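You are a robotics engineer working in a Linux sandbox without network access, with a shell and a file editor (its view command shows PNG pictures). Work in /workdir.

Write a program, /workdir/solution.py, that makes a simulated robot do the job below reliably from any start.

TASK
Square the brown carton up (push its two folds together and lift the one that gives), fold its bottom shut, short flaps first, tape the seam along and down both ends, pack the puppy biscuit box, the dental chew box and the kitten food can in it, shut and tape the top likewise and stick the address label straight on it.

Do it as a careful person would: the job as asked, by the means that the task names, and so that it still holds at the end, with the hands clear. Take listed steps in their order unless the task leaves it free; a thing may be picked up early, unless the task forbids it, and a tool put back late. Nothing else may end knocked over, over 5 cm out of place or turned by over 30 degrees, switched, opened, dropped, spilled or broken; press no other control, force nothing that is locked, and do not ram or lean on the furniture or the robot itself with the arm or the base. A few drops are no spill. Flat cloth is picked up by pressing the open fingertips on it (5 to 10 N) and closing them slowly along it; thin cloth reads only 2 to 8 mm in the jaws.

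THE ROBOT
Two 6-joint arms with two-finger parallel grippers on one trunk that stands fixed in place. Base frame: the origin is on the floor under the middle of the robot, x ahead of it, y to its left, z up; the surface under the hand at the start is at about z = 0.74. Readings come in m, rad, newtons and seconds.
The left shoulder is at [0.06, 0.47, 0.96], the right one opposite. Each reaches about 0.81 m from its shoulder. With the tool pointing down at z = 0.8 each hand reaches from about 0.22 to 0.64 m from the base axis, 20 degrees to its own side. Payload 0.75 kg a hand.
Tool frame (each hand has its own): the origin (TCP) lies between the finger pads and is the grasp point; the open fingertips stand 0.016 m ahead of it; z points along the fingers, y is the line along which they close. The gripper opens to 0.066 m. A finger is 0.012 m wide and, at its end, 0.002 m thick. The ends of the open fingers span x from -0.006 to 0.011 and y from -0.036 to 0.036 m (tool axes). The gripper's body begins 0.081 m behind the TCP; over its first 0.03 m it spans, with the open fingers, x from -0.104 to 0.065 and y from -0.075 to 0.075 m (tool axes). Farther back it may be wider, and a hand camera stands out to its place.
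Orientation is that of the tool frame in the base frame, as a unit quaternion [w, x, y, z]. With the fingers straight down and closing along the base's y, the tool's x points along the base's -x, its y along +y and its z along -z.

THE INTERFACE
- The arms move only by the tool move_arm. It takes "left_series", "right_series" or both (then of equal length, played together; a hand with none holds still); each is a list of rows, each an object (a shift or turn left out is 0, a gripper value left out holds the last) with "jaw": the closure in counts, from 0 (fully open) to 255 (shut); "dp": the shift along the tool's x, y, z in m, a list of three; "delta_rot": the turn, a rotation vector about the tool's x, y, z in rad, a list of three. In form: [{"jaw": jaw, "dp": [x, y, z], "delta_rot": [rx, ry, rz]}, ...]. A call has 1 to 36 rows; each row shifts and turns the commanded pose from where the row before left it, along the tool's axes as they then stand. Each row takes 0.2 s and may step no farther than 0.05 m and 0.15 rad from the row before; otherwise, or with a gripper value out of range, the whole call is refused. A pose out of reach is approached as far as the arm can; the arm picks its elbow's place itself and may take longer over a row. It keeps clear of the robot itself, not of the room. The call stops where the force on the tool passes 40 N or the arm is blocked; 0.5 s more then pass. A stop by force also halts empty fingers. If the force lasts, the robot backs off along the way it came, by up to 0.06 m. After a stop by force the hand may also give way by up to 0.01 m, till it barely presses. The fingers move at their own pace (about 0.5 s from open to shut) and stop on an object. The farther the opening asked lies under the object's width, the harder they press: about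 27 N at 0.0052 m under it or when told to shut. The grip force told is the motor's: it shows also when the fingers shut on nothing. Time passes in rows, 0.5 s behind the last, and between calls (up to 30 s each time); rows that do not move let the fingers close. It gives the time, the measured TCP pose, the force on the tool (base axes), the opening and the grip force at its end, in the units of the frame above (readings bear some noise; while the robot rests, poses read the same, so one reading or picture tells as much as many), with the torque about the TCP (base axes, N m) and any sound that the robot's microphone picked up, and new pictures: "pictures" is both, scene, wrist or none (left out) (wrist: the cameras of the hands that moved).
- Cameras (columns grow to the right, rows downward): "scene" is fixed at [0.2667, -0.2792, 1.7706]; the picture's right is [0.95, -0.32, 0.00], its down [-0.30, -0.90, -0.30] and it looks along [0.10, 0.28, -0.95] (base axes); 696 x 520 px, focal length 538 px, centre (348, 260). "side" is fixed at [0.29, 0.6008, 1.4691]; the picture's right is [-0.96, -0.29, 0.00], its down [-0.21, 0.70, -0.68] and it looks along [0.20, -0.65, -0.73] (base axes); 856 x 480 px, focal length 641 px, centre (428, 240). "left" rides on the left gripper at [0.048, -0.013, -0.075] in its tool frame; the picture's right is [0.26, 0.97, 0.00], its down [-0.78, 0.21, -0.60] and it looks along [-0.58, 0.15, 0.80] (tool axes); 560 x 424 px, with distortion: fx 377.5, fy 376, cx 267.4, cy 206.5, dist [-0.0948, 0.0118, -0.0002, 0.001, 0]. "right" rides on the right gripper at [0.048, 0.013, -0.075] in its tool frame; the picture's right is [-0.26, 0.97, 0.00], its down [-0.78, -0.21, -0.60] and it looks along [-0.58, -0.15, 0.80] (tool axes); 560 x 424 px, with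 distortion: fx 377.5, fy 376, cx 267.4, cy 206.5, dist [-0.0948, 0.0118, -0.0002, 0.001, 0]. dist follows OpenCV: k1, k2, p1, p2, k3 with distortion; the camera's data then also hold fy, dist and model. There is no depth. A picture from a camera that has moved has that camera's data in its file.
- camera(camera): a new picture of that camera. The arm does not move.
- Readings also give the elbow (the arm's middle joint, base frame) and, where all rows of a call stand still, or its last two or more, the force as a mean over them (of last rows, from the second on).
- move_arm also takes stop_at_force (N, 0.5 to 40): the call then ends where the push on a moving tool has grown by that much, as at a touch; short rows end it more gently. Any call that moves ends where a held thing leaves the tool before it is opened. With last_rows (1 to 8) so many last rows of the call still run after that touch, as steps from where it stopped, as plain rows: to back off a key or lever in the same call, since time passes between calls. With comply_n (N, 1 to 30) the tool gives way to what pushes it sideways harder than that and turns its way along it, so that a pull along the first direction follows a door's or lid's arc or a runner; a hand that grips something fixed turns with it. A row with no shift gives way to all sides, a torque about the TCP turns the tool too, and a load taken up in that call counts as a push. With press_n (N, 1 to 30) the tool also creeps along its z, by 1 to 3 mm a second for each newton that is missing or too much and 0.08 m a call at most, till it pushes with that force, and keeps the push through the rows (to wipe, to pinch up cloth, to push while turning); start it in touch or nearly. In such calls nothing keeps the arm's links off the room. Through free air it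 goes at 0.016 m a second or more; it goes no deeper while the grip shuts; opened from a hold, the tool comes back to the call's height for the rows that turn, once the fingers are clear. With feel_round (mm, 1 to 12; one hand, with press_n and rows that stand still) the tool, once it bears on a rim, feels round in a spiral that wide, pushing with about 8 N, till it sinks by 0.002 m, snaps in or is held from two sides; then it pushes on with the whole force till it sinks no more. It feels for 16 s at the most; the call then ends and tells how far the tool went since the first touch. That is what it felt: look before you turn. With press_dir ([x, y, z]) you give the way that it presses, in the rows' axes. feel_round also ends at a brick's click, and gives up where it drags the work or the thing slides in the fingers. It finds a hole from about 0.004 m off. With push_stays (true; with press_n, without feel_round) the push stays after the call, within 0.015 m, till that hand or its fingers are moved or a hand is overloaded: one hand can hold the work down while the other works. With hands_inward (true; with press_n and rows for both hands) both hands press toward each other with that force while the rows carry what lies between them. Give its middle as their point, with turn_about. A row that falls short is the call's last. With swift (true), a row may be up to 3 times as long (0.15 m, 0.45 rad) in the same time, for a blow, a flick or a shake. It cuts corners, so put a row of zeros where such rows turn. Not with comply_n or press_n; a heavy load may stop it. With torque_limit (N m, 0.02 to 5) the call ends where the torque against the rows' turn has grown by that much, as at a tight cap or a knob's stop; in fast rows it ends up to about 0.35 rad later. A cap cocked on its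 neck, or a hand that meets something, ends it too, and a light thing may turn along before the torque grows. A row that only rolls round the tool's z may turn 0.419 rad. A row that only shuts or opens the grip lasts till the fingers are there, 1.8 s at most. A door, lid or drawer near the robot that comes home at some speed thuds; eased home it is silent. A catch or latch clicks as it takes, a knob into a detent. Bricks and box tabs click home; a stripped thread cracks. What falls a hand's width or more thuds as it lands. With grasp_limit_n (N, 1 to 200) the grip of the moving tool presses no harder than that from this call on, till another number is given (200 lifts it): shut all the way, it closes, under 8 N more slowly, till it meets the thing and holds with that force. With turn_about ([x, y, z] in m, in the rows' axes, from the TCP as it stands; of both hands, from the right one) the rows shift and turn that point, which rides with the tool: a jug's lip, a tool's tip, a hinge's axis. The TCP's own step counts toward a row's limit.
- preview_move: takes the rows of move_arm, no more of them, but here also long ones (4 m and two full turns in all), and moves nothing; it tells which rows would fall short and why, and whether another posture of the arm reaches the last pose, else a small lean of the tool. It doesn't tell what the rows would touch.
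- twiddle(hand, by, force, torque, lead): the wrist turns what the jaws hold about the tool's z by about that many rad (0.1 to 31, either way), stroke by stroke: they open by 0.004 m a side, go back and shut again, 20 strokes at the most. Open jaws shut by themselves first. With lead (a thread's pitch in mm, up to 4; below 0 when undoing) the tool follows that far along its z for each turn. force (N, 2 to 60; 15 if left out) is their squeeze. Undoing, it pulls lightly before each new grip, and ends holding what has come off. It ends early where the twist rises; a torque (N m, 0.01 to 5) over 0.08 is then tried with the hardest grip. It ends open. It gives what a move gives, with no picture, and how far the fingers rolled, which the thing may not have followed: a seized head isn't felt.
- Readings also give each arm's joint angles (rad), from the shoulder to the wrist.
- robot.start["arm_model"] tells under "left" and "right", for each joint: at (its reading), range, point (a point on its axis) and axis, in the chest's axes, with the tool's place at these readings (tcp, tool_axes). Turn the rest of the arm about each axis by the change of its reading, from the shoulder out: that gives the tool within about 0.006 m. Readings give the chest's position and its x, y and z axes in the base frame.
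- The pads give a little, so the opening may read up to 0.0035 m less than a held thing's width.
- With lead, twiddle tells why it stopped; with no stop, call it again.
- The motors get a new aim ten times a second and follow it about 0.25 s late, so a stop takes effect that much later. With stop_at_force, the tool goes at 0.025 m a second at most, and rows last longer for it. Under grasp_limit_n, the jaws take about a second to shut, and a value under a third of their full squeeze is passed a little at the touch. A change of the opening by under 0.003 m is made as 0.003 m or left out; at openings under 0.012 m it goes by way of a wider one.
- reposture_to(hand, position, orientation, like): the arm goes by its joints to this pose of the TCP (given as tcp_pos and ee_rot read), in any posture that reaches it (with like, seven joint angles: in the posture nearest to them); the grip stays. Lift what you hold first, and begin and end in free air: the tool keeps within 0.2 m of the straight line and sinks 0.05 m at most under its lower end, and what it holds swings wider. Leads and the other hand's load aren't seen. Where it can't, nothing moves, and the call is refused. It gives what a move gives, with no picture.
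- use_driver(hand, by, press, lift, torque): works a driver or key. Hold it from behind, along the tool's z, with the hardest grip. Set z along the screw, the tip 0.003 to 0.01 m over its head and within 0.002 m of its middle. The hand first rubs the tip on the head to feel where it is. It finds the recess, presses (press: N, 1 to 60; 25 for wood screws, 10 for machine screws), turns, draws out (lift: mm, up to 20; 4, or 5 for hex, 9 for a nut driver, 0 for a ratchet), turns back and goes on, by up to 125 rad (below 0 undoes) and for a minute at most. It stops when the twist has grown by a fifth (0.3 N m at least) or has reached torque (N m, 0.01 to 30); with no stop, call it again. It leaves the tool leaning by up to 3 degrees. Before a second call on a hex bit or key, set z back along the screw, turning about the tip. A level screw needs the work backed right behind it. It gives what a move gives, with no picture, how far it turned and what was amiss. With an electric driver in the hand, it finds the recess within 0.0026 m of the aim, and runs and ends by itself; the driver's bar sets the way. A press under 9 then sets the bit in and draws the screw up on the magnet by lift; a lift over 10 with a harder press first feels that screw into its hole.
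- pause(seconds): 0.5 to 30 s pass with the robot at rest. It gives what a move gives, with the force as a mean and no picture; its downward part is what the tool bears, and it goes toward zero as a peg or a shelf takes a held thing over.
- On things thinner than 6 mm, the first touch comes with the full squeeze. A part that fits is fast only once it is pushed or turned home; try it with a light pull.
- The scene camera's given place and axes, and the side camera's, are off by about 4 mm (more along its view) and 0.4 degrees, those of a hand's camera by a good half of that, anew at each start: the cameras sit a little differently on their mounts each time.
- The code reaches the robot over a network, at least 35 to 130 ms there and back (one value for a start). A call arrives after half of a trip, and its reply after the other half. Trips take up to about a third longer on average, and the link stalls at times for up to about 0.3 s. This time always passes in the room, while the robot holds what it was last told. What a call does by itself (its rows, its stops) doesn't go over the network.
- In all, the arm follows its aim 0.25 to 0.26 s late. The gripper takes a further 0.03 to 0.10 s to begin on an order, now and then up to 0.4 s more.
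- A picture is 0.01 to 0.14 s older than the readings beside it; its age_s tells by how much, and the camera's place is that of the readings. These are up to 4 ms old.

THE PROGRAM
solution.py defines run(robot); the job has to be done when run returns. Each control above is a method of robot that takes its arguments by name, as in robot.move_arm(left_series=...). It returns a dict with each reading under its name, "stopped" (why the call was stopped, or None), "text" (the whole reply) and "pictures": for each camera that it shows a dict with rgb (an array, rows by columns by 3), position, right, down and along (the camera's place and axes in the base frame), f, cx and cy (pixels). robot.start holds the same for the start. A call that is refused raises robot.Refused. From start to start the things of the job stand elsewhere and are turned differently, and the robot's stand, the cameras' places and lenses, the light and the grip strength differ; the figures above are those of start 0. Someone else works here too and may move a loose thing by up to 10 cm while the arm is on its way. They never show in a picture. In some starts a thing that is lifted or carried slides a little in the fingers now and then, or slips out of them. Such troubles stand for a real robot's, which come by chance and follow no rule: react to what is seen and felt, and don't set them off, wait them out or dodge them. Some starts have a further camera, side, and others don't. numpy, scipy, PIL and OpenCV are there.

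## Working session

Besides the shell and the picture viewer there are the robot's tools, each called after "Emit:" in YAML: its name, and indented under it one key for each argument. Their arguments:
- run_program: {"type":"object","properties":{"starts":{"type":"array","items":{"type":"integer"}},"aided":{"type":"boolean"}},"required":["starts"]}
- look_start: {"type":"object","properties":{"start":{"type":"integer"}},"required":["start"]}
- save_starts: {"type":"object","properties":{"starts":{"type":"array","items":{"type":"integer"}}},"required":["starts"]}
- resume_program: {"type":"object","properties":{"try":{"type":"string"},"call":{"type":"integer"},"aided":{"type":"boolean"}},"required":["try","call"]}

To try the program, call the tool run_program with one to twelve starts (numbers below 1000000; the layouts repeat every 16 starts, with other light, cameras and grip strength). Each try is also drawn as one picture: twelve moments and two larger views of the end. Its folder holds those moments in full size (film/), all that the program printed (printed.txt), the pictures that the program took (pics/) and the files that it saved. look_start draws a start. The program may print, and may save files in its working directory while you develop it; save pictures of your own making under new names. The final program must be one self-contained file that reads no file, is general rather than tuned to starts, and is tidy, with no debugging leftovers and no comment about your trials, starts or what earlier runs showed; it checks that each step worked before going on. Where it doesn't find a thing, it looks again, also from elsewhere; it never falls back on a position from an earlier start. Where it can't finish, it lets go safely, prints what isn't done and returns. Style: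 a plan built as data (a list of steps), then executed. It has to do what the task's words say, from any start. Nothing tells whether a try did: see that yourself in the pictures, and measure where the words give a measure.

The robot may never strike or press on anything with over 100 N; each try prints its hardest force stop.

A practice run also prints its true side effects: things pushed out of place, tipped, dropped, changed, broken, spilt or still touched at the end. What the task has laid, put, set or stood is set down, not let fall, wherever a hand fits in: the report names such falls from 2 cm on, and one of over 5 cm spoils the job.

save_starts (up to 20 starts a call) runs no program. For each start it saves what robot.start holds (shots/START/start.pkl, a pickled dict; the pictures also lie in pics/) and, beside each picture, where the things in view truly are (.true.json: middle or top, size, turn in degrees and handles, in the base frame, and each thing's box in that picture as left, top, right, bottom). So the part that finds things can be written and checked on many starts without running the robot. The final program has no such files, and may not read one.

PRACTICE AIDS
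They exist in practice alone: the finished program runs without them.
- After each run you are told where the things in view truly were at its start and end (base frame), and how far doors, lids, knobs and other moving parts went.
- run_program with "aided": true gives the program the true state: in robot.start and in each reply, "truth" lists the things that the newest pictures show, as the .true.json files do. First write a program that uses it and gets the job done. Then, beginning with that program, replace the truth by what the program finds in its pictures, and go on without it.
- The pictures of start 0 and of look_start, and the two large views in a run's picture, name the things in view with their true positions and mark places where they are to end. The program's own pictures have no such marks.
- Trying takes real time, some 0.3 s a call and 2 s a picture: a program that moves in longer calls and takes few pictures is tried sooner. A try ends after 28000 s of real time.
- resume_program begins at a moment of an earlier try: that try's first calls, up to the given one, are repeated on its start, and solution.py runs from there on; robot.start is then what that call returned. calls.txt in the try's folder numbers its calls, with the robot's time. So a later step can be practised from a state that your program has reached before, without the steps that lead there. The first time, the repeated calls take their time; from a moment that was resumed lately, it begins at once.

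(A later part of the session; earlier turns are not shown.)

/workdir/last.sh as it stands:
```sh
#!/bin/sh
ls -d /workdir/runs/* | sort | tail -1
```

Emit:
resume_program:
  try: "111_start1"
  call: 323
  aided: true

```text
start 1: the program ran to its end; ended at 873 s after 86 calls; force stops 2, the hardest at 40 N; side effects: none; picture: runs/112_start1/film.png
truly, at the start (base frame, m): brown carton middle [0.46, -0.113, 0.742], turned -90.0 degrees; puppy biscuit box middle [0.481, 0.086, 0.759], turned 70.0 degrees; brown carton inside top [0.415, -0.113, 0.828], turned -90.0 degrees; dental chew box middle [0.313, 0.223, 0.756], turned 93.0 degrees; kitten food can middle [0.317, 0.087, 0.759], turned 77.0 degrees; address label middle [0.575, 0.147, 0.815], turned -90.0 degrees; brown carton left bottom flap middle [0.37, -0.077, 0.749], turned to 0.0 degrees (shut 90.0, open 0.0); brown carton front bottom flap middle [0.366, -0.113, 0.742], turned to 0.0 degrees (shut 90.0, open 0.0); brown carton back bottom flap middle [0.366, -0.282, 0.752], turned to 0.0 degrees (shut 90.0, open 0.0); brown carton left wall middle [0.46, -0.077, 0.749], turned to 2.0 degrees (shut 90.0, open 0.0); orange ball middle [0.327, 0.301, 0.762], turned -90.0 degrees; brown carton right bottom flap middle [0.37, -0.318, 0.745], turned to -0.0 degrees (shut 90.0, open 0.0); brown carton back wall middle [0.46, -0.282, 0.752], turned to 178.0 degrees (shut 90.0, open 0.0); blue ball middle [0.389, 0.301, 0.762], turned -90.0 degrees; brown carton right wall middle [0.46, -0.318, 0.745], turned to 2.0 degrees (shut 90.0, open 0.0); brown carton left top flap middle [0.55, -0.077, 0.749], turned to 0.0 degrees (shut 90.0, open 0.0)
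truly, at the end (base frame, m): brown carton middle [0.332, -0.304, 0.792], turned 150.0 degrees; puppy biscuit box middle [0.35, -0.258, 0.766], turned -32.0 degrees; dental chew box middle [0.442, -0.196, 0.763], turned 152.0 degrees; address label middle [0.575, 0.147, 0.815], turned -90.0 degrees; brown carton front top flap middle [0.333, -0.303, 0.886], turned to 1.3 degrees (shut 90.0, open 0.0); brown carton right top flap middle [0.305, -0.188, 0.85], turned to 75.5 degrees (shut 90.0, open 0.0); brown carton back top flap middle [0.417, -0.151, 0.886], turned to -1.1 degrees (shut 90.0, open 0.0); brown carton right wall middle [0.268, -0.167, 0.792], turned to 89.2 degrees (shut 90.0, open 0.0); brown carton left top flap middle [0.444, -0.268, 0.85], turned to 75.1 degrees (shut 90.0, open 0.0); brown carton front bottom flap middle [0.354, -0.266, 0.742], turned to 90.0 degrees (shut 90.0, open 0.0); brown carton back wall middle [0.416, -0.152, 0.792], turned to 90.8 degrees (shut 90.0, open 0.0); brown carton left wall middle [0.48, -0.288, 0.792], turned to 89.2 degrees (shut 90.0, open 0.0); brown carton back bottom flap middle [0.395, -0.189, 0.742], turned to 90.0 degrees (shut 90.0, open 0.0); brown carton left bottom flap middle [0.442, -0.267, 0.745], turned to 89.7 degrees (shut 90.0, open 0.0); red tape gun middle [0.476, -0.514, 0.769], turned 9.0 degrees; orange ball middle [0.327, 0.301, 0.762], turned -90.0 degrees
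truly, parts that move: brown carton left bottom flap turns from 90 (shut) to 0 (open) degrees: 0 at the start, 0 to 89.9 on the way, 89.7 at the end; brown carton front bottom flap turns from 90 (shut) to 0 (open) degrees: 0 at the start, 0 to 90.2 on the way, 90 at the end; brown carton back bottom flap turns from 90 (shut) to 0 (open) degrees: 0 at the start, 0 to 90.2 on the way, 90 at the end; brown carton left wall turns from 90 (shut) to 0 (open) degrees: 2 at the start, 2 to 89.5 on the way, 89.2 at the end; brown carton right bottom flap turns from 90 (shut) to 0 (open) degrees: -0 at the start, -0 to 89.9 on the way, 89.7 at the end; brown carton back wall turns from 90 (shut) to 0 (open) degrees: 178 at the start, 90.5 to 178 on the way, 90.8 at the end; brown carton right wall turns from 90 (shut) to 0 (open) degrees: 2 at the start, 2 to 89.5 on the way, 89.2 at the end; brown carton left top flap turns from 90 (shut) to 0 (open) degrees: 0 at the start, 0 to 127.7 on the way, 75.1 at the end
```

```bash
cd /workdir && d=$(./last.sh); sed -E 's/ wall=89| (bb|fb|lb|rb)=90| t90//g' $d/log.txt | cut -c1-150
```

```text
STEP 11 fold the short flaps of the top [323] t=0
  plan write 0.0 
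  plan shifting 0.0 
   .[325] r[451,-298,892] m[0,-1,1] F[1,0,1] w45 C[449,-304,792] y-170  
   MOVED [326] puppy biscuit box [437,-266,766]->[352,-152,766]
   MOVED [326] dental chew box [467,-163,763]->[449,-196,763]
   MOVED [326] kitten food can [378,-182,766]->[443,-106,766]
   .[326] r[316,-150,892] m[-1,-2,1] F[-2,-2,-1] w3 C[312,-158,792] y92  
   .[327] r[316,-150,892] m[1,0,1] F[-2,-1,0] w45 C[312,-158,792] y92  
   .[328] r[316,-150,952] m[0,-1,2] F[1,1,-1] w45 C[312,-158,792] y92  
  see[333] brown carton q0.73/1 [400,-150] [-88,90,0,6,-2,0] err[2,5,1] 0.3 | C[312,-158,792] y92 
  plan write 0.0 
  plan folding_short_flaps 0.0 
   .[335] l[395,-10,905] m[1,4,0] F[-3,2,0] w0 r[406,-288,906] m[0,-1,-1] F[2,0,-2] w0 C[312,-158,792] y92  
   .[337] l[397,-63,911] m[1,-1,4] F[3,-4,0] w0 r[404,-237,911] m[0,-1,2] F[1,1,-3] w0 C[312,-158,792] y92 lt=75 rt=75  
  see[342] brown carton q0.76/1 [400,-150] [-88,91,78,4,78,0] err[2,5,1] 0.2 | C[312,-158,792] y92 lt=75 rt=75 
STEP 12 fold the long flaps of the top [342] t=711.7
  plan write 0.4 y:-0.1 yaw:-18 last_lead:55 rise:0.09
  plan shifting 0.0 
   .[344] r[313,-153,892] m[-2,-1,1] F[0,0,2] w45 C[312,-158,792] y92 lt=75 rt=75  
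   MOVED [345] puppy biscuit box [352,-152,766]->[379,-149,766]
   MOVED [345] dental chew box [449,-196,763]->[458,-76,763]
   MOVED [345] kitten food can [443,-106,766]->[372,-48,766]
   .[345] r[373,-183,892] m[0,-1,0] F[-3,-2,2] w3 C[370,-188,792] y159 lt=75 rt=75  
   .[346] r[373,-183,892] m[0,-1,0] F[-1,-1,0] w44 C[370,-188,792] y160 lt=75 rt=75  
   .[347] r[373,-183,952] m[1,-1,1] F[0,2,-2] w44 C[370,-188,792] y160 lt=75 rt=75  
  see[352] brown carton q0.72/1 [401,-103] [-20,90,78,-2,74,-1] err[1,4,1] 0.3 | C[370,-188,792] y160 lt=75 rt=75 
  plan write 0.3 last_lead:55 rise:0.09
  plan folding_long_flaps 0.2 
   .[354] l[426,-34,953] m[0,2,-1] F[0,-1,0] w0 C[370,-188,792] y160 lt=75 rt=75  
   .[355] l[426,-34,941] m[0,2,-4] F[-3,4,4] w0 C[370,-188,792] y160 lt=75 rt=75  
   .[356] r[439,-159,881] m[0,0,0] F[0,1,1] w0 C[369,-197,792] y159 wall=90 bt=8 lt=75 rt=76  
   MOVED [357] puppy biscuit box [378,-157,766]->[375,-179,766]
   MOVED [357] dental chew box [458,-86,763]->[458,-110,763]
   MOVED [358] puppy biscuit box [375,-179,766]->[370,-216,766]
   MOVED [358] dental chew box [458,-110,763]->[455,-148,763]
   TXT 358 stopped in row 20 (left hand): the force on the tool passed its limit at 40 N (the readings are from after the stop); the commanded pose is
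   .[358] l[423,-122,927] m[0,0,0] F[4,-4,0] w0 C[359,-259,792] y155 wall=90 lt=75 rt=77  
Trouble, trying to fold the long flaps of the top: a move was stopped (stopped in row 20 (left hand): the force on the tool passed its limit at 40 N (
   .[359]  C[359,-259,792] y155 wall=90 lt=75 rt=76  
   .[360] l[429,-99,965] m[0,0,20] F[-1,0,-2] w0 r[333,-124,1013] m[0,1,10] F[1,1,-2] w0 C[359,-259,792] y155 wall=90 lt=75 rt=76  
  see[368] brown carton q0.67/1 [398,-174] [-25,90,77,5,75,2] err[3,5,1] 0.5 | C[359,-259,792] y155 wall=90 lt=75 rt=76 
  plan write 1039.4 left_swivel:30 last_lead:55 rise:0.09
  plan write 1.5 x:0.38 y:-0.1 right_swivel:15 press_roll:-1 last_lead:55 rise:0.09
  plan shifting 0.4 
   .[370] r[362,-252,892] m[-1,0,-1] F[-2,0,1] w45 C[359,-259,792] y155 wall=90 lt=75 rt=76  
   MOVED [371] puppy biscuit box [370,-216,766]->[357,-143,766]
   MOVED [371] dental chew box [455,-148,763]->[444,-78,763]
   .[371] r[344,-177,892] m[1,-3,-2] F[-2,-3,-2] w3 C[345,-186,792] y153 wall=90 lt=75 rt=75  
   .[372] r[344,-177,892] m[0,0,-1] F[-1,-2,-1] w46 C[345,-186,792] y153 wall=90 lt=75 rt=75  
   .[373] r[344,-177,952] m[0,0,3] F[1,0,-3] w46 C[345,-186,792] y153 wall=90 lt=75 rt=75  
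   MOVED [376] kitten food can [372,-48,766]->[360,-40,766]
  see[378] brown carton q0.73/1 [384,-103] [-26,90,78,-3,75,-1] err[1,5,1] 1.1 | C[345,-186,792] y153 wall=90 lt=75 rt=75 
  plan write 1.2 left_swivel:15 right_swivel:15 press_lean:8 press_lane:-0.03 last_lead:55 rise:0.09
  plan folding_long_flaps 1.1 right_swivel:15 press_roll:-1 press_lane:-0.05
   .[380] l[417,-36,953] m[0,0,0] F[0,0,1] w0 C[345,-186,792] y153 wall=90 lt=75 rt=75  
   .[381] l[417,-36,941] m[0,0,-5] F[1,1,5] w0 C[345,-186,792] y153 wall=90 lt=75 rt=75  
   .[382] r[412,-172,881] m[0,0,0] F[0,0,1] w0 C[344,-194,792] y154 wall=90 bt=8 lt=75 rt=76  
   MOVED [383] puppy biscuit box [357,-151,766]->[354,-169,766]
   MOVED [383] dental chew box [444,-85,763]->[443,-107,763]
   MOVED [383] kitten food can [359,-48,766]->[360,-65,766]
   MOVED [384] puppy biscuit box [354,-169,766]->[351,-200,766]
   MOVED [384] dental chew box [443,-107,763]->[440,-137,763]
   MOVED [384] kitten food can [360,-65,766]->[356,-94,766]
   TXT 384 stopped in row 20 (left hand): the force on the tool passed its limit at 40 N (the readings are from after the stop); the commanded pose is
   .[384] l[398,-123,919] m[0,0,0] F[3,-4,-1] w0 C[336,-244,792] y152 lt=75 rt=76  
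Trouble, trying to fold the long flaps of the top: a move was stopped (stopped in row 20 (left hand): the force on the tool passed its limit at 40 N (
   .[385]  C[336,-244,792] y152 lt=75 rt=76  
   .[386] l[407,-100,957] m[3,1,28] F[0,0,-1] w0 r[312,-122,1012] m[0,0,11] F[-1,0,-2] w0 C[336,-244,792] y152 lt=75 rt=76  
  see[394] brown carton q0.73/4 [378,-162] [-28,91,77,-3,75,0] err[2,5,1] 0.2 | C[336,-244,792] y152 lt=75 rt=76 
  plan write 1.3 left_swivel:30 right_swivel:15 press_lean:8 press_lane:-0.03 last_lead:55 rise:0.09
  plan folding_long_flaps 0.9 left_swivel:30 right_swivel:15
   .[396] l[421,-98,953] m[3,2,-2] F[0,0,2] w0 C[336,-244,792] y152 lt=75 rt=76  
   .[397] l[421,-98,941] m[-4,-1,-3] F[0,0,7] w0 C[336,-244,792] y152 lt=75 rt=75  
   .[398] r[408,-224,880] m[0,0,0] F[0,0,1] w0 C[336,-252,792] y151 bt=7 lt=75 rt=76  
   MOVED [399] puppy biscuit box [352,-207,766]->[350,-226,766]
   MOVED [399] dental chew box [441,-145,763]->[441,-164,763]
   MOVED [399] kitten food can [357,-102,766]->[357,-120,766]
   MOVED [400] puppy biscuit box [350,-226,766]->[350,-258,766]
   MOVED [400] dental chew box [441,-164,763]->[442,-196,763]
   MOVED [400] kitten food can [357,-120,766]->[356,-152,766]
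   .[401] l[379,-181,850] m[29,-5,74] F[-4,12,30] w0 C[332,-304,792] y150 bt=14 lt=77 rt=83  
Trouble, trying to fold the long flaps of the top: something is in the way of a long flap.
   .[402]  C[332,-304,792] y150 lt=75 rt=76  
   .[403] l[405,-163,962] m[-1,0,2] F[1,-1,-2] w0 r[310,-171,1012] m[-1,1,1] F[0,0,-2] w0 C[332,-304,792] y150 lt=75 rt=76  
  see[409] brown carton q0.71/5 [377,-223] [-29,90,78,-3,76,5] err[3,4,1] 0.6 | C[332,-304,792] y150 lt=75 rt=76 
NOT DONE fold the long flaps of the top
END [409] t=872.5
```

View /workdir/runs/112_start1/film.png

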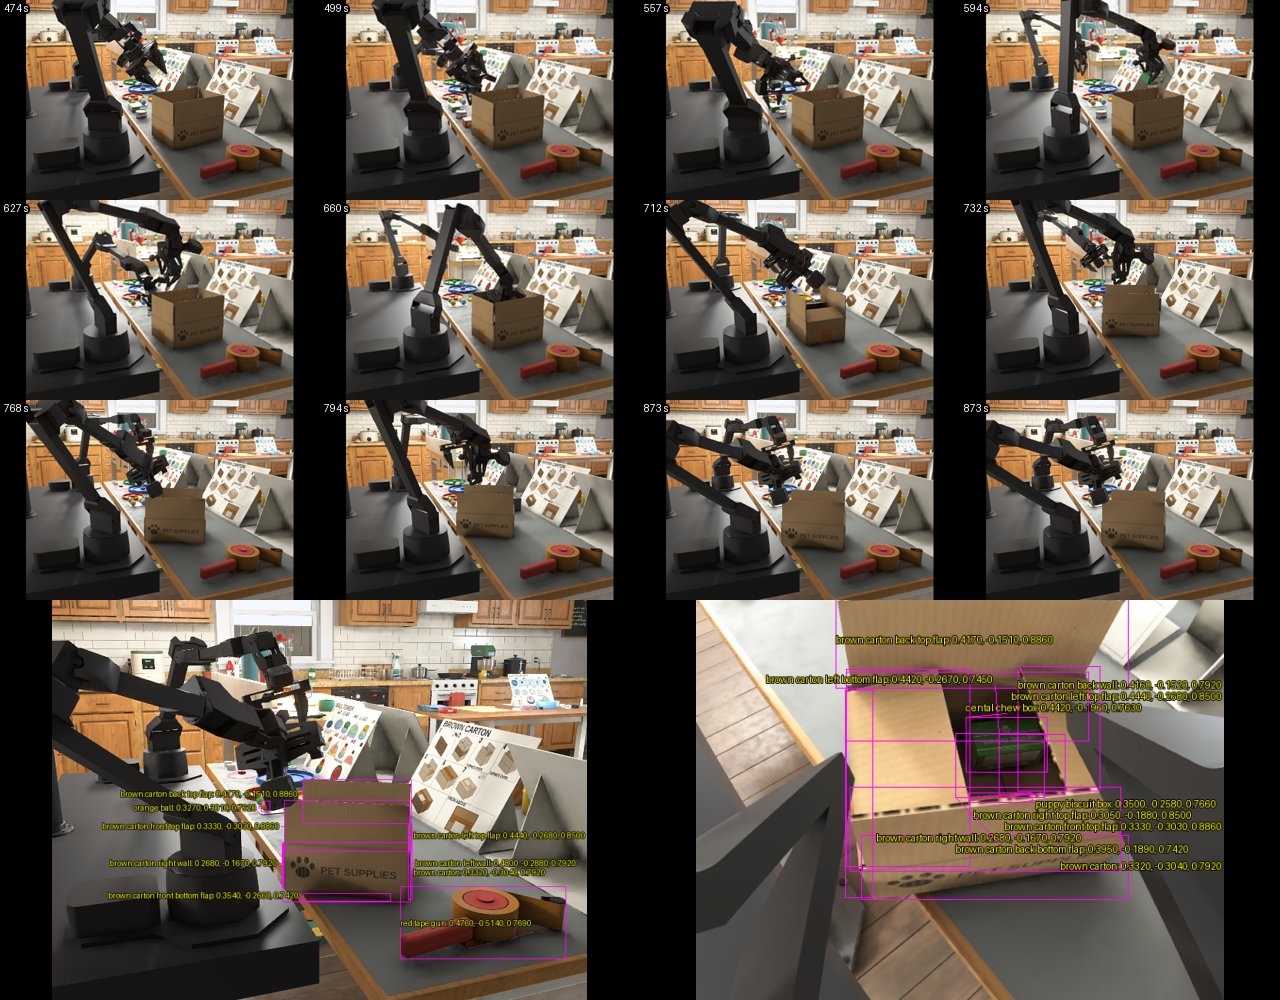

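```bash
cd /workdir && ls old exp dev && sed -n 1,60p src/a_base.py && grep -n "def arm_skin" -B40 -A25 src/b_arm.py | sed -n 1,110p
```

```text
dev:
dry.py
ed.py
g1.py
g2.py
g3.py
hooks.py
lay.py
off.py
s1.py
t1.py
t2.py
t3.py
upto.py
x1.py
x2.py
x3.py
x4.py

exp:
ba.py
ba0.py
camerr.py
e1.py
e10.py
e11.py
e12.py
e13.py
e14.py
e15.py
e16.py
e17.py
e18.py
e19.py
e2.py
e20.py
e21.py
e22.py
e23.py
e24.py
e25.py
e26.py
e27.py
e28.py
e29.py
e3.py
e30.py
e31.py
e32.py
e33.py
e34.py
e35.py
e36.py
e37.py
e38.py
e39.py
e4.py
e40.py
e41.py
e42.py
e43.py
e44.py
e45.py
e46.py
e47.py
e48.py
e49.py
e5.py
e50.py
e51.py
e52.py
e53.py
e54.py
e55.py
e56.py
e57.py
e58.py
e59.py
e6.py
e60.py
e61.py
e62.py
e63.py
e64.py
e7.py
e8.py
e9.py
fitf.py
fitg.py
fith.py
fitk.py
grip.py
off.py
plot.py
sfm.py
xlib.py
ylib.py

old:
src0
src1
"""Squares up a flat carton, shuts and tapes its bottom, packs it, shuts and tapes its top and labels it."""
import copy
import functools
import itertools
import math
from collections import namedtuple

import cv2
import numpy as np
from scipy.ndimage import gaussian_filter1d, maximum_filter1d
from scipy.spatial.transform import Rotation

# ---------------------------------------------------------------- geometry

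X, Y, Z = np.eye(3)
TABLE = 0.74
rad, deg = np.radians, np.degrees


class Failure(Exception):
    """Something could not be done."""


def vec(*a):
    return np.array(a, float)


def unit(v):
    v = np.asarray(v, float)
    return v / np.linalg.norm(v, axis=-1, keepdims=True)


def rot(v):
    return cv2.Rodrigues(np.asarray(v, float))[0]


def rotvec(R):
    return Rotation.from_matrix(R).as_rotvec()


def rx(a):
    c, s = math.cos(a), math.sin(a)
    return np.array([[1.0, 0, 0], [0, c, -s], [0, s, c]])


def ry(a):
    c, s = math.cos(a), math.sin(a)
    return np.array([[c, 0, s], [0, 1.0, 0], [-s, 0, c]])


def rz(a):
    c, s = math.cos(a), math.sin(a)
    return np.array([[c, -s, 0], [s, c, 0], [0, 0, 1.0]])


def pose(p=(0, 0, 0), R=None):
    T = np.eye(4)
    T[:3, 3] = p
    if R is not None:
        T[:3, :3] = R
46-    return pose(wrist + HAND * R[:, 2], R), elbow, wrist
47-
48-
49-def solve(hand, T):
50-    """The joint angles for a tool pose, with the elbow up and the wrist bent forward, and how far they keep from
51-    their nearest limit: below 0 where the pose is out of reach."""
52-    w = T[:3, 3] - HAND * T[:3, 2] - SHOULDER[hand]
53-    far = math.hypot(*w)
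54-    d = min(max(far, 0.05), UPPER + FORE - 0.0001)
55-    q0 = math.atan2(w[1], w[0])
56-    lean = math.atan2(math.hypot(w[0], w[1]), w[2]) - math.acos((UPPER ** 2 + d * d - FORE ** 2) / (2 * UPPER * d))
57-    q1 = lean - UPPER_BEND
58-    q2 = math.acos((d * d - UPPER ** 2 - FORE ** 2) / (2 * UPPER * FORE)) + UPPER_BEND
59-    M = (rz(q0) @ ry(q1 + q2)).T @ T[:3, :3]
60-    q = vec(q0, q1, q2, math.atan2(M[1, 2], M[0, 2]), math.acos(min(1, max(-1, M[2, 2]))),
61-            math.atan2(M[2, 1], -M[2, 0]))
62-    return q, min((q - LIMITS[:, 0]).min(), (LIMITS[:, 1] - q).min()) - 10 * abs(far - d)
63-
64-
65-def posture(hand, T):
66-    q, slack = solve(hand, T)
67-    if slack <= 0:
68-        raise Failure(f"the {hand} arm cannot reach {T[:3, 3].round(3)}")
69-    return q
70-
71-
72-def links(hand, q):
73-    """The frames of the tool, the forearm and the upper arm."""
74-    T, elbow, wrist = forward(hand, q)
75-    level = rz(q[0])
76-    return T, pose(elbow, level @ ry(q[1] + q[2])), pose(SHOULDER[hand], level @ ry(q[1] + UPPER_BEND))
77-
78-
79-def arm_parts(hand, q, opening):
80-    T, fore, upper = links(hand, q)
81-    jaws = [block((-wide, wide), (-opening / 2 - wide, opening / 2 + wide), z)
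82-            for wide, z in ((0.012, (-0.012, TIP)), (0.024, (-0.073, -0.012)))]
83-    return placed(T, GRIPPER[hand] + jaws) + placed(fore, LINK) + placed(upper, LINK)
84-
85-
86:def arm_skin(hand, q, opening):
87-    """Points on the fingers, and on the rest of the hand and the forearm."""
88-    T, fore, _ = links(hand, q)
89-    return apply(T, fingers(opening)), np.vstack([apply(T, GRIPPER_SKIN[hand]), apply(fore, LINK_SKIN)])
90-
91-
92-def levers(hand, q):
93-    """The tool pose, the points where weights act and a function that gives the joint torques of a force."""
94-    T, elbow, wrist = forward(hand, q)
95-    level, fore = rz(q[0])[:, 1], rz(q[0]) @ ry(q[1] + q[2])
96-    axes = np.array([Z, level, level, fore[:, 2], (fore @ rz(q[3]))[:, 1], T[:3, 2]])
97-    pivots = np.array([SHOULDER[hand], SHOULDER[hand], elbow, wrist, wrist, wrist])
98-    return T, (elbow, wrist, T[:3, 3]), lambda point, force: (np.cross(axes, point - pivots)) @ force
99-
100-
101-class Load:
102-    """What a hand carries: a thing in whose frame the tool has the pose grip, and the point with which it touches."""
103-
104-    def __init__(self, thing=None, grip=np.eye(4), share=1.0, touch=None):
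105-        self.thing, self.grip = thing, grip
106-        self.parts = placed(inv(grip), thing.own) if thing else []
107-        self.skin = skin(self.parts, 0.02) if thing else np.zeros((0, 3))
108-        self.mass, self.centre = (share * thing.mass, apply(inv(grip), thing.centre)) if thing else (0.0, 0 * Z)
109-        self.touch = TIP * Z if touch is None else apply(inv(grip), touch)
110-
111-
```

```bash
cd /workdir && sed -E 's/ wall=89| t90//g' runs/106_start1/log.txt | sed -n '/STEP 4/,/STEP 5/p' | cut -c1-150
```

```text
STEP 4 fold the long flaps of the bottom [97] t=223.3
  plan write 2.7 x:0.38 y:-0.1 press_swivel:15 press_lane:-0.03
  plan shifting 3.1 
   .[99] r[305,-157,976] m[0,-1,2] F[0,0,1] w45 C[303,-161,876] y-90 wall=90 lb=82 rb=81  
   .[100] r[343,-179,976] m[1,-1,1] F[-2,-2,-1] w3 C[340,-183,876] y-26 wall=88 lb=82 rb=81  
   .[101] r[343,-179,976] m[1,-1,1] F[-2,-3,-1] w45 C[340,-183,876] y-26 wall=88 lb=82 rb=81  
   .[102] r[343,-179,1036] m[1,-2,4] F[0,0,-1] w45 C[340,-183,876] y-26 wall=88 lb=82 rb=81  
  see[107] brown carton q0.68/1 [383,-102] [-25,88,84,-3,82,-2] err[2,4,1] 0.9 | C[340,-183,876] y-26 wall=88 lb=82 rb=81 
  plan write 1.8 
  plan folding_long_flaps 0.8 press_roll:-1 press_lane:-0.05
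   .[109] l[414,-35,1037] m[2,2,0] F[0,-2,2] w0 C[340,-183,876] y-26 wall=88 lb=82 rb=81  
   .[110] l[414,-35,1025] m[0,0,-3] F[4,-2,7] w0 C[340,-184,876] y-26 wall=88 lb=82 rb=81  
   .[111] r[411,-171,954] m[2,1,0] F[0,0,1] w0 C[340,-189,876] y-26 bb=11 bt=-4 ft=3 lb=82 rb=81  
   .[113] l[375,-119,934] m[-2,0,-9] F[-4,5,4] w0 C[342,-187,876] y-27 wall=90 bb=90 lb=90 rb=90  
   .[114] l[407,-51,1058] m[-1,1,-1] F[0,0,-2] w0 C[342,-187,876] y-27 wall=90 bb=51 lb=87 rb=88  
   .[116] r[352,-169,1037] m[1,-2,0] F[1,1,1] w0 C[342,-187,876] y-27 wall=90 bb=51 lb=87 rb=88  
   .[117] r[352,-169,1025] m[-2,1,-3] F[0,0,7] w0 C[342,-187,876] y-27 wall=90 bb=51 lb=87 rb=88  
   .[119] r[391,-86,934] m[0,-2,-10] F[-1,-3,2] w0 C[343,-186,876] y-27 wall=90 bb=51 fb=89 lb=90 rb=90  
   .[120] r[359,-154,1058] m[0,1,1] F[2,2,-1] w0 C[341,-187,876] y-27 bb=51 fb=51 lb=88 rb=88  
  see[125] brown carton q0.66/1 [382,-105] [-27,90,87,55,87,53] err[1,5,1] 0.4 | C[341,-187,876] y-27 bb=51 fb=51 lb=88 rb=88 
STEP 5 tape the bottom [125] t=301.5
```

```bash
cd /workdir && sed -n 1,45p src/b_arm.py && sed -n 110,355p src/b_arm.py
```

```text
# ---------------------------------------------------------------- the arms

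HANDS = ("left", "right")
SIDE = {"left": 1, "right": -1}
OTHER = {"left": "right", "right": "left"}
SHOULDER = {hand: vec(0.06, 0.47 * side, 0.96) for hand, side in SIDE.items()}
MIRROR = {"left": vec(-1, 1, 1, -1, 1, -1), "right": np.ones(6)}
UPPER, UPPER_BEND, FORE, HAND, TIP = 0.3059, 0.1974, 0.3, 0.1998, 0.016
LIMITS = np.array([[-3.05, 3.05], [-1.81, 1.22], [0.26, 3.1], [-3.05, 3.05], [0.08, 2.19], [-3.05, 3.05]])
OPEN, SHUT, FULL_GRIP = 0.066, 0.0, 200
STIFFNESS = vec(80, 225, 165, 65, 85, 28)
FRICTION = vec(4.2, 4.0, 4.0, 2.0, 1.8, 4.8) / 1000
FRICTION_PER_LOAD = vec(0, 0.48, 0.4, 0, 0, 0)
SAG = np.array([[0, 11, 0, 0, 0, 0], [0, 24, 19, 0, 0, 0], [0, 19, 9, 35, 24, 0]]) / 1000
STAND = [block((-0.4, 0.175), (-0.62, 0.62), (0.7, 0.835))] + [drum(0.06, 0.47 * side, 0.075, (0.8, 1.0))
                                                                for side in SIDE.values()]
GRIPPER = {hand: [block((-0.035, 0.022), (-0.075, 0.075), (-0.098, -0.073)),
                  block((0.02, 0.063), (-0.013 * side - 0.014, -0.013 * side + 0.014), (-0.09, -0.068)),
                  block((-0.105, -0.04), (-0.027, 0.027), (-0.14, -0.097)),
                  block((-0.035, 0.032), (-0.032, 0.032), (-0.215, -0.098))] for hand, side in SIDE.items()}
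GRIPPER_SKIN = {hand: skin(parts, 0.017) for hand, parts in GRIPPER.items()}
LINK = [block((-0.035, 0.035), (-0.035, 0.035), (0, FORE))]
LINK_SKIN = skin(LINK, 0.04)
FINGER_SKIN = np.array([(x * min(0.003 + 0.32 * back, 0.023), y * min(0.002 + 0.37 * back, 0.025), TIP - back)
                        for back in np.arange(0, 0.09, 0.008) for x in (-1, 1) for y in (0, 1)])


def tip(point, R):
    """The tool pose with axes R whose fingertips are at the point."""
    return pose(np.asarray(point, float) - TIP * R[:, 2], R)


def fingers(opening):
    one = FINGER_SKIN + opening / 2 * Y
    return np.vstack([one, one * vec(1, -1, 1)])


def forward(hand, q):
    """Tool pose, elbow and wrist for six joint angles (counted as on the right arm)."""
    elbow = SHOULDER[hand] + UPPER * (rz(q[0]) @ ry(q[1] + UPPER_BEND))[:, 2]
    R = rz(q[0]) @ ry(q[1] + q[2])
    wrist = elbow + FORE * R[:, 2]
    R = R @ rz(q[3]) @ ry(q[4]) @ rz(q[5])


class Arm:
    """One soft arm. It leads each wanted pose by the sag and the friction of its joints, and by the wanted push."""

    def __init__(self, hand, reading):
        self.hand, self.opening, self.load, self.anchored = hand, OPEN, Load(), False
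        self.zero, self.flex, self.play, self.way = np.zeros((4, 6))
        self.read(reading)
        self.sent = self.read_pose
        self.stay()

    def read(self, reading):
        h = self.hand
        w, x, y, z = reading[h + "_ee_rot"]
        self.read_pose = pose(reading[h + "_tcp_pos"], Rotation.from_quat([x, y, z, w]).as_matrix())
        self.joints = np.array(reading[h + "_joint angles"])[[0, 1, 3, 4, 5, 6]] * MIRROR[h]
        self.width = reading[h + "_width"]

    def weight_lag(self, q):
        T, points, torque = levers(self.hand, q)
        lag = sum(sag * torque(point, Z) for sag, point in zip(SAG, points))
        return lag + torque(apply(T, self.load.centre), 9.81 * self.load.mass * Z) / STIFFNESS

    def error(self, lag):
        """How far the joints truly stand from their readings."""
        return self.zero - self.flex * lag - self.play * np.tanh(lag / 0.0005)

    @property
    def true_joints(self):
        return self.joints + self.error(self.weight_lag(self.joints))

    @property
    def pose(self):
        return forward(self.hand, self.true_joints)[0]

    @property
    def miss(self):
        """How far the point that touches stands from its goal."""
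        return apply(self.pose, self.load.touch) - apply(self.goal, self.load.touch)

    def stay(self):
        """Want the pose that the arm has now."""
        self.q, self.goal, self.push, self.offset = self.true_joints, self.pose, np.zeros(3), np.zeros(3)

    def feel(self, steering=0.7):
        """From now on allow for where the surface truly is along the push, and steer against the miss across it."""
        way = self.push / max(np.linalg.norm(self.push), 1e-9)
        steered = self.offset - steering * self.miss
        self.offset = np.clip(steered + way * (way @ (self.miss - steered)), -0.015, 0.015)

    def skin(self, q):
        return np.vstack([*arm_skin(self.hand, q, self.opening), apply(forward(self.hand, q)[0], self.load.skin)])

    def parts(self, q):
        return arm_parts(self.hand, q, self.opening) + placed(forward(self.hand, q)[0], self.load.parts)

    def lead(self, q, way, push):
        """The pose to command so that the joints come to q and the hand pushes as wanted."""
        T, _, torque = levers(self.hand, q)
        lag = self.weight_lag(q)
        friction = way * (FRICTION + FRICTION_PER_LOAD * np.abs(lag))
        give = torque(apply(T, self.load.touch), push) / STIFFNESS
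        return forward(self.hand, q - self.error(lag) + lag + friction + give)[0]

    def follow(self, stations):
        """The commanded poses and openings along a list of (pose, push, opening), and the state that they end in."""
        commands, q, way = [], self.q, self.way
        for T, push, opening in stations:
            last, wanted = q, shifted(T, self.offset)
            if max(gap(forward(self.hand, q)[0], wanted)) > 1e-6:
                q = posture(self.hand, wanted)
            if np.abs(q - last).max() > 1.5:
                raise Failure(f"the {self.hand} wrist would have to swing round")
            way = np.clip(way + (q - last) / 0.002, -1, 1)
            commands.append((self.lead(q, way, push), opening))
        return commands, (T, q, way, push)


def route(arm, goal, obstacles, margin=0.03):
    """Joint angles at the corners of a way to the goal posture that keeps clear of the obstacles."""
    solid, random = Solid(obstacles), np.random.default_rng(0)
    ends = np.minimum(solid.distances(arm.skin(arm.q)), solid.distances(arm.skin(goal)))
    needed = np.minimum(margin, ends - 0.002 - 0.15 * np.abs(ends))

    def free(q):
        ahead = UPPER * math.sin(q[1] + UPPER_BEND) + FORE * math.sin(q[1] + q[2])
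        return ahead > 0.03 and q[1] + q[2] > 1.1 and (solid.distances(arm.skin(q)) >= needed).all()

    def clear(a, b):
        steps = np.linspace(0, 1, int(np.abs(b - a).max() / 0.05) + 2)[1:-1]
        return all(free(a + s * (b - a)) for s in random.permutation(steps))

    if clear(arm.q, goal):
        return [arm.q, goal]
    trees = [[arm.q]], [[goal]]
    for attempt in range(1500):
        wish = arm.q + random.random(6) * (goal - arm.q) + random.normal(size=6) * (0.2 + attempt / 1000)
        wish = np.clip(wish, LIMITS[:, 0] + 0.1, LIMITS[:, 1] - 0.1)
        grown, other = trees[attempt % 2], trees[1 - attempt % 2]
        near = min(grown, key=lambda way: np.abs(way[-1] - wish).sum())
        new = near[-1] + (wish - near[-1]) * min(1, 0.7 / np.abs(wish - near[-1]).max())
        if not (free(new) and clear(near[-1], new)):
            continue
        grown.append(near + [new])
        near = min(other, key=lambda way: np.abs(way[-1] - new).sum())
        if clear(new, near[-1]):
            corners = (grown[-1] + near[::-1])[::-1 if attempt % 2 else 1]
            way = corners[:1]
            while len(corners) > 1:
                reach = next(k for k in range(len(corners) - 1, 0, -1) if k == 1 or clear(corners[0], corners[k]))
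                corners = corners[reach:]
                way.append(corners[0])
            return way
    raise Failure(f"the {arm.hand} arm finds no free way")


def paced(hand, corners, pace):
    """Joint angles, one set for each row, along the corners of a way."""
    rows = []
    for a, b in zip(corners, corners[1:]):
        fine = np.linspace(a, b, int(np.abs(b - a).max() / 0.02) + 2)
        poses = [forward(hand, q)[0] for q in fine]
        gaps = np.array([gap(A, B) for A, B in zip(poses, poses[1:])]) / vec(0.042, 0.13)
        length = np.append(0, np.cumsum(np.maximum(gaps.max(1), np.abs(fine[1] - fine[0]).max() / 0.2))) / pace
        marks = np.linspace(0, length[-1], math.ceil(length[-1] + 1e-9) + 1)[1:]
        rows += [a + s * (b - a) for s in np.interp(marks, length, np.linspace(0, 1, len(fine)))] + [b]
    return rows[:-1]


def path_from(start, poses):
    """The poses of a way; they are given as one pose, as a list of poses or as a shift."""
    if not isinstance(poses, np.ndarray):
        return [start, *poses]
    return [start, poses if poses.ndim == 2 else shifted(start, poses)]


def lay_out(stations, left=(), right=(), push=None, jaws=None, speed=0.025, turn=0.1, dwell=0):
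    """Add a leg to the hands' stations, one for each row.

    The hands go together through their poses, at a speed and a turn per row, and then rest for some rows.
    push gives a hand the force (N) that it is to exert from now on, jaws its opening (m).
    """
    paths = {hand: path_from(stations[hand][-1][0], poses) for hand, poses in zip(HANDS, (left, right))}
    count = max(2, *map(len, paths.values())) + dwell
    paths = {hand: path + path[-1:] * (count - len(path)) for hand, path in paths.items()}
    pushes = {hand: (way[-1][1], np.asarray((push or {}).get(hand, way[-1][1]), float))
              for hand, way in stations.items()}
    openings = {hand: (jaws or {}).get(hand, way[-1][2]) for hand, way in stations.items()}
    for k in range(count - 1):
        rows = max(max(d / speed, a / turn) for d, a in [gap(path[k], path[k + 1]) for path in paths.values()])
        if k == 0:
            rows = max(rows, *(np.linalg.norm(b - a) / 3 for a, b in pushes.values()))
        rows = max(1, math.ceil(rows - 1e-4))
        for s, (hand, (a, b)) in itertools.product(np.arange(1, rows + 1) / rows, pushes.items()):
            stations[hand].append((between(paths[hand][k], paths[hand][k + 1], s), b if k else a + s * (b - a),
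                                   openings[hand]))


class Robot:
    """Both arms. Each call has rows for both, since an idle hand would let its push go."""

    def __init__(self, link):
        self.link, self.heard, self.grip_limit = link, "", FULL_GRIP
        self.arm = {hand: Arm(hand, link.start) for hand in HANDS}
        self.left, self.right = self.arm["left"], self.arm["right"]

    def call(self, control, **arguments):
        try:
            reading = getattr(self.link, control)(**arguments)
        except self.link.Refused as refusal:
            raise Failure(f"the robot refused a move ({refusal})") from refusal
        for arm in self.arm.values():
            arm.read(reading)
        self.heard += reading["text"]
        return reading

    def move(self, *legs, may_stop=False):
        """Carry out legs (see lay_out) in one sweep. Returns whether they ran to their end."""
        stations = {hand: [(arm.goal, arm.push, arm.opening)] for hand, arm in self.arm.items()}
        for leg in legs:
            lay_out(stations, **leg)
        commands, ends = zip(*(self.arm[hand].follow(stations[hand][1:]) for hand in HANDS))
        stopped = self.play(commands)
        for (hand, arm), end in zip(self.arm.items(), ends):
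            if not stopped:
                arm.goal, arm.q, arm.way, arm.push = end
                continue
            arm.sent, arm.anchored = arm.read_pose, False
            if any(hand in leg or hand in leg.get("push", ()) for leg in legs):
                arm.stay()
        if stopped and not may_stop:
            raise Failure(f"a move was stopped ({stopped})")
        return not stopped

    def play(self, commands):
        """Send both hands' commanded poses and openings as rows. Returns why they were stopped, or None."""
        rows = [[(arm.sent, arm.opening) for arm in self.arm.values()]]
        for row in zip(*commands):
            pairs = [(A, B, opening) for (A, _), (B, opening) in zip(rows[-1], row)]
            pieces = math.ceil(max(max(d / 0.049, a / 0.148, 1) for d, a in [gap(A, B) for A, B, _ in pairs]))
            rows += [[(between(A, B, (k + 1) / pieces), opening) for A, B, opening in pairs] for k in range(pieces)]
        for first in range(0, len(rows) - 1, 36):
            series = {}
            for arm, own in zip(self.arm.values(), zip(*rows[first:first + 37])):
                steps = [(inv(A) @ B, opening) for (A, _), (B, opening) in zip(own, own[1:])]
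                series[arm.hand + "_series"] = [
                    {"jaw": round(255 * (1 - opening / OPEN)), "dp": D[:3, 3].round(7).tolist(),
                     "delta_rot": rotvec(D[:3, :3]).round(7).tolist()} for D, opening in steps]
                arm.sent, arm.opening = own[-1]
            reading = self.call("move_arm", grasp_limit_n=self.grip_limit, **series)
            if reading["stopped"] or "approached as far" in reading["text"]:
                return reading["stopped"] or "out of reach"
        return None

    def anchor(self, hand):
        """In free air: go to the goal by the joints, after which the commanded pose is known exactly."""
        arm = self.arm[hand]
        arm.push, arm.anchored = np.zeros(3), True
        arm.sent = arm.lead(arm.q, arm.way, arm.push)
        x, y, z, w = Rotation.from_matrix(arm.sent[:3, :3]).as_quat().tolist()
        self.call("reposture_to", hand=hand, position=arm.sent[:3, 3].tolist(), orientation=[w, x, y, z],
                  like=np.insert(arm.q * MIRROR[hand], 2, 0.0).tolist())

    def travel(self, obstacles, goals, jaws=None):
        """Take hands through free air to their goals, round the obstacles and each other."""
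        ends, rows = {hand: posture(hand, T) for hand, T in goals.items()}, {}
        order = sorted(ends, key=lambda hand: -self.apart({hand: ends[hand]}))
        for hand in order:
            arm, other = self.arm[hand], self.arm[OTHER[hand]]
            arm.offset, arm.opening = np.zeros(3), (jaws or {}).get(hand, arm.opening)
            beside = other.parts(ends[other.hand] if other.hand in rows else other.q)
            rows[hand] = paced(hand, route(arm, ends[hand], obstacles + beside), 0.5 if arm.load.parts else 1)
        together = all(self.apart({hand: way[min(k, len(way) - 1)] for hand, way in rows.items()}) > 0.04
                       for k in range(max(map(len, rows.values()))))
        for hands in [order] if together else [[hand] for hand in order]:
            self.move(dict({hand: [forward(hand, q)[0] for q in rows[hand]] for hand in hands}, speed=1, turn=1))
        for hand in order:
            arm = self.arm[hand]
            if (not arm.anchored or np.linalg.norm(arm.miss) > 0.015) and not self.arm[OTHER[hand]].push.any():
                self.anchor(hand)

    def apart(self, joints):
        """The room between the arms, with some of them at other joint angles."""
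        left, right = (joints.get(hand, self.arm[hand].q) for hand in HANDS)
        return Solid(self.right.parts(right)).distances(self.left.skin(left)).min()
```

```bash
cd /workdir && sed -n 1,135p src/d_things.py; for f in exp/e{40..64}.py; do echo "$f: $(head -c 130 $f | head -1)"; done
```

```text
# ---------------------------------------------------------------- the things and how they are found

LONG, WIDE, HIGH, FLAP, BOARD = 0.24, 0.17, 0.101, 0.086, 0.004
SHORT_HINGE, LONG_HINGE = 0.047, 0.051
TAPE_WIDTH, TAPE_TAIL = 0.048, 0.055
ROLLER, ROLLER_RADIUS = vec(0.238, -0.031, 0.029), 0.0125
LABEL_LENGTH, LABEL_WIDTH, FEEDER_HEIGHT = 0.114, 0.076, 0.075
CHANCE = 0.2
CORNERS = np.array(list(itertools.product((-1, 1), repeat=3)) * 2)
OCTAGONS = np.array([(math.cos(a), math.sin(a), z) for a in np.arange(8) * math.pi / 4 for z in (-1, 1)])


class Thing:
    """A rigid thing that stands at the state x, y, yaw. It looks the same after each period of yaw."""

    def __init__(self, name, parts, period, sure=0.45, mass=0.1, centre=(0, 0, 0.02)):
        self.name, self.own, self.period, self.sure, self.mass, self.centre = name, parts, period, sure, mass, centre
        self.state, self.lift, self.spread = None, 0.0, vec(0.008, 0.008, 0.1 if period else 0)
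        self.doubts = []

    def shape(self, state):
        return placed(shifted(spot(*state[:3]), self.lift * Z), self.own)

    def variants(self, state):
        """Other states worth a try, too far off to be reached by small changes."""
        return []

    @property
    def parts(self):
        return [] if self.state is None else self.shape(self.state)

    @property
    def frame(self):
        return spot(*self.state[:3])

    def move_to(self, T):
        self.state[:3] = T[0, 3], T[1, 3], math.atan2(T[1, 0], T[0, 0])

    def doubt(self):
        """Before its state is changed: till it is seen again, it may also have stayed as it is."""
        doubts, self.doubts = self.doubts, []
        self.doubts = [copy.deepcopy(self)] + doubts


class Good(Thing):
    """A box or a can that is to be packed at the slot (x, y) of the carton."""

    def __init__(self, name, size, colour, slot):
        (x, y, z), self.size, self.slot = vec(*size) / 2, vec(*size), slot
        if x == y:
            super().__init__(name, [drum(0, 0, x, (0, 1.3 * z), colour), drum(0, 0, x, (1.3 * z, 2 * z))], 0, 0.6)
        else:
            super().__init__(name, [block((-x, x), (-y, y), (0, 2 * z), colour)], math.pi)


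class Carton(Thing):
    """The state is x, y, yaw, the angle between its walls and the angles of the upper flaps.

    Walls and flaps are counted round from the +x end, so the even ones are the short ones.
    """

    def __init__(self):
        super().__init__("brown carton", None, 2 * math.pi)
        self.stance, self.loose = "lying", ()
        self.spread = vec(0.008, 0.008, 0.06, 0, 0, 0, 0, 0)

    @property
    def middle(self):
        """The height of the middle of the walls while it stands."""
        return LONG_HINGE + (FLAP if self.stance == "on flaps" else BOARD / 2)

    @property
    def top(self):
        """The height of its shut top."""
        return self.middle + LONG_HINGE + BOARD / 2

    def body(self, state):
        if self.stance != "lying":
            return shifted(spot(*state[:3]), self.middle * Z)
        return spot(*state[:3]) @ pose(R=rx(math.pi / 2)) @ pose(WIDE / 2 * rz(state[3])[:, 0] + BOARD * Y)

    def shape(self, state):
        a, b = LONG / 2 * X, WIDE / 2 * rz(state[3])[:, 0]
        lower, parts = math.pi / 2 if self.stance == "on bottom" else 0, []
        for k, (centre, along) in enumerate(((a, b), (b, -a), (-a, -b), (-b, a))):
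            half = np.linalg.norm(along)
            wall = pose(centre, rz(math.atan2(along[1], along[0]))) @ pose(-BOARD / 2 * Y)
            parts.append(Part(wall, vec(half, BOARD / 2, HIGH / 2), "card", False))
            for up, angle in ((1, state[4 + k]), (-1, lower)):
                hinge = wall @ pose(up * (LONG_HINGE if k % 2 else SHORT_HINGE) * Z, rx(-up * angle))
                parts.append(Part(hinge @ pose(up * FLAP / 2 * Z), vec(half - 0.003, BOARD / 2, FLAP / 2), "card", False))
        return placed(self.body(state), parts)

    def flap(self, k, angle=None):
        """The part that is an upper flap, as it stands or at an angle in degrees."""
        return self.shape(self.state if angle is None else np.where(np.arange(8) == 4 + k, rad(angle), self.state))[3 * k + 1]

    def expect(self, flaps=None, skew=None, loose=()):
        """Tell the angles (degrees) that it should have now, and for some of them the others that they may have."""
        if flaps is not None:
            self.state[4:] = rad(flaps)
        if skew is not None:
            self.state[3] = rad(skew)
        self.loose, self.spread[3:] = loose, 0
        for k, _ in loose:
            self.spread[k] = 0.06 if k == 3 else 0.12

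    def at(self, x, y, yaw):
        """The same carton at another place."""
        other = copy.deepcopy(self)
        other.state[:3] = x, y, yaw
        return other

    def variants(self, state):
        return [[np.where(np.arange(8) == k, rad(angle), state) for angle in angles] for k, angles in self.loose
                if angles]


def gun():
    return Thing("tape gun", placed(pose(0.029 * Z), [
        block((-0.055, 0.072), (-0.011, 0.011), (-0.014, 0.014), "red"),
        drum(0.132, 0.030, 0.054, (-0.024, 0.024), "orange"), drum(0.132, 0.030, 0.037, (-0.024, 0.026), "red"),
        drum(ROLLER[0], ROLLER[1], ROLLER_RADIUS, (-0.025, 0.025), "dark")]),
        2 * math.pi, mass=0.45, centre=(0.12, 0.02, 0.029))


def label():
    x, y = LABEL_LENGTH / 2, LABEL_WIDTH / 2
    return Thing("address label", [block((-x, x), (-y, y), (FEEDER_HEIGHT, FEEDER_HEIGHT + 0.0005), "white"),
                                   block((-0.033, 0.085), (-0.06, 0.06), (0, FEEDER_HEIGHT), "dark")], 2 * math.pi, 0.3)


def outline(solid, eye):
exp/e40.py: def main(b):
exp/e41.py: def main(b):
exp/e42.py: def main(b):
exp/e43.py: def main(b):
exp/e44.py: def main(b):
exp/e45.py: def main(b):
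exp/e46.py: def main(b):
exp/e47.py: def main(b):
exp/e48.py: def main(b):
exp/e49.py: def main(b):
exp/e50.py: def main(b):
exp/e51.py: def main(b):
exp/e52.py: def main(b):
exp/e53.py: def main(b):
exp/e54.py: def main(b):
exp/e55.py: def main(b):
exp/e56.py: def main(b):
exp/e57.py: def main(b):
exp/e58.py: def main(b):
exp/e59.py: BLADE=vec(0.227,-0.0046,0)
exp/e60.py: def main(b):
exp/e61.py: def main(b):
exp/e62.py: def main(b):
exp/e63.py: def lab(b):
exp/e64.py: def lab(b):
```

```bash
cd /workdir && grep -n -i "flap" exp/e5[0-9].py exp/e6*.py | cut -c1-170 | head -30; for f in exp/e55.py exp/e56.py exp/e57.py exp/e58.py; do echo == $f; cut -c1-220 $f; done
```

```text
== exp/e55.py
def main(b):
    K,g,go=gunsetup(b)
    b.go(right=g(0.175,0.22,0),speed=0.012,turn=0.06)
    b.go(right=g(0.11,0.215,30),speed=0.012,turn=0.06); b.cam('side')
    go(0.11,0.2015,30,(0,0,0)); go(0.11,0.2015,30,(0,0,-8))
    for i,x in enumerate((0.10,0.09,0.08,0.07,0.06,0.05,0.04,0.03)):
        go(x,0.2015,30,(0,0,-8))
        if i%2: b.cam('side')
    for l in (20,10,0,-10,-20,-30,-40):
        go(0.03,0.2015,l,(0,0,-8))
        if l in (0,-20,-40): b.cam('side')
    go(0.03,0.23,-40,(0,0,0)); b.cam('side')
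== exp/e56.py
def main(b):
    K,g,go=gunsetup(b)
    b.go(right=g(0.175,0.14,-8),speed=0.012,turn=0.06)
    go(0.1365,0.14,-8,(0,0,0)); go(0.1365,0.14,-8,(-5,0,0))
    for z in (0.15,0.16,0.17,0.18,0.189): go(0.1365,z,-8,(-5,0,0))
    b.cam('side')
    for a in (25,50,70,90):
        c,s=math.cos(rad(a)),math.sin(rad(a)); go(round(0.124+0.0125*c,4),round(0.189+0.0125*s,4),-8+a*0.3,(round(-5*c,1),0,round(-7*s,1)))
        if a in (50,90): b.cam('side')
    for i,x in enumerate((0.114,0.104,0.09,0.07,0.05,0.03)):
        go(x,0.2015,min(30,22+4*i),(0,0,-8))
        if i%2: b.cam('side')
== exp/e57.py
def main(b):
    b.mem['K']=kframe(b)
    H=getgun2(b)
    jgo(b,'turn',right=gun_at([0.5,-0.38,0.84],0,-X)@H,speed=0.012,turn=0.06); b.wait(1); print(gunfit(b),gunt(b),b.right.pose)
    b.cam('side','scene','right')
== exp/e58.py
def main(b):
    K=b.mem['K']; H,d=gunpose(b); print(H,d); b.mem['H']=H; t=Taper(b,K,H)
    jgo(b,right=t.g(0.18,0.135,-6),speed=0.012,turn=0.06)
    t.go(0.145,0.135,-6); t.go(0.1365,0.135,-6,5,0); t.go(0.1365,0.135,-6,5,0)
    for z in (0.145,0.155,0.165,0.175,0.183): t.go(0.1365,z,-6,5,0)
    b.cam('side')
    for a in (25,50,70):
        c,s=math.cos(rad(a)),math.sin(rad(a)); t.go(0.124+0.0125*c,0.189+0.0125*s,-6+a*0.25,5,a)
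    for i,x in enumerate((0.12,0.11,0.10,0.08,0.06,0.04,0.02,0.0,-0.02)):
        t.go(x,0.2015,min(22,15+4*i),8)
    b.cam('side','scene'); b.mem['off']=t.off
```

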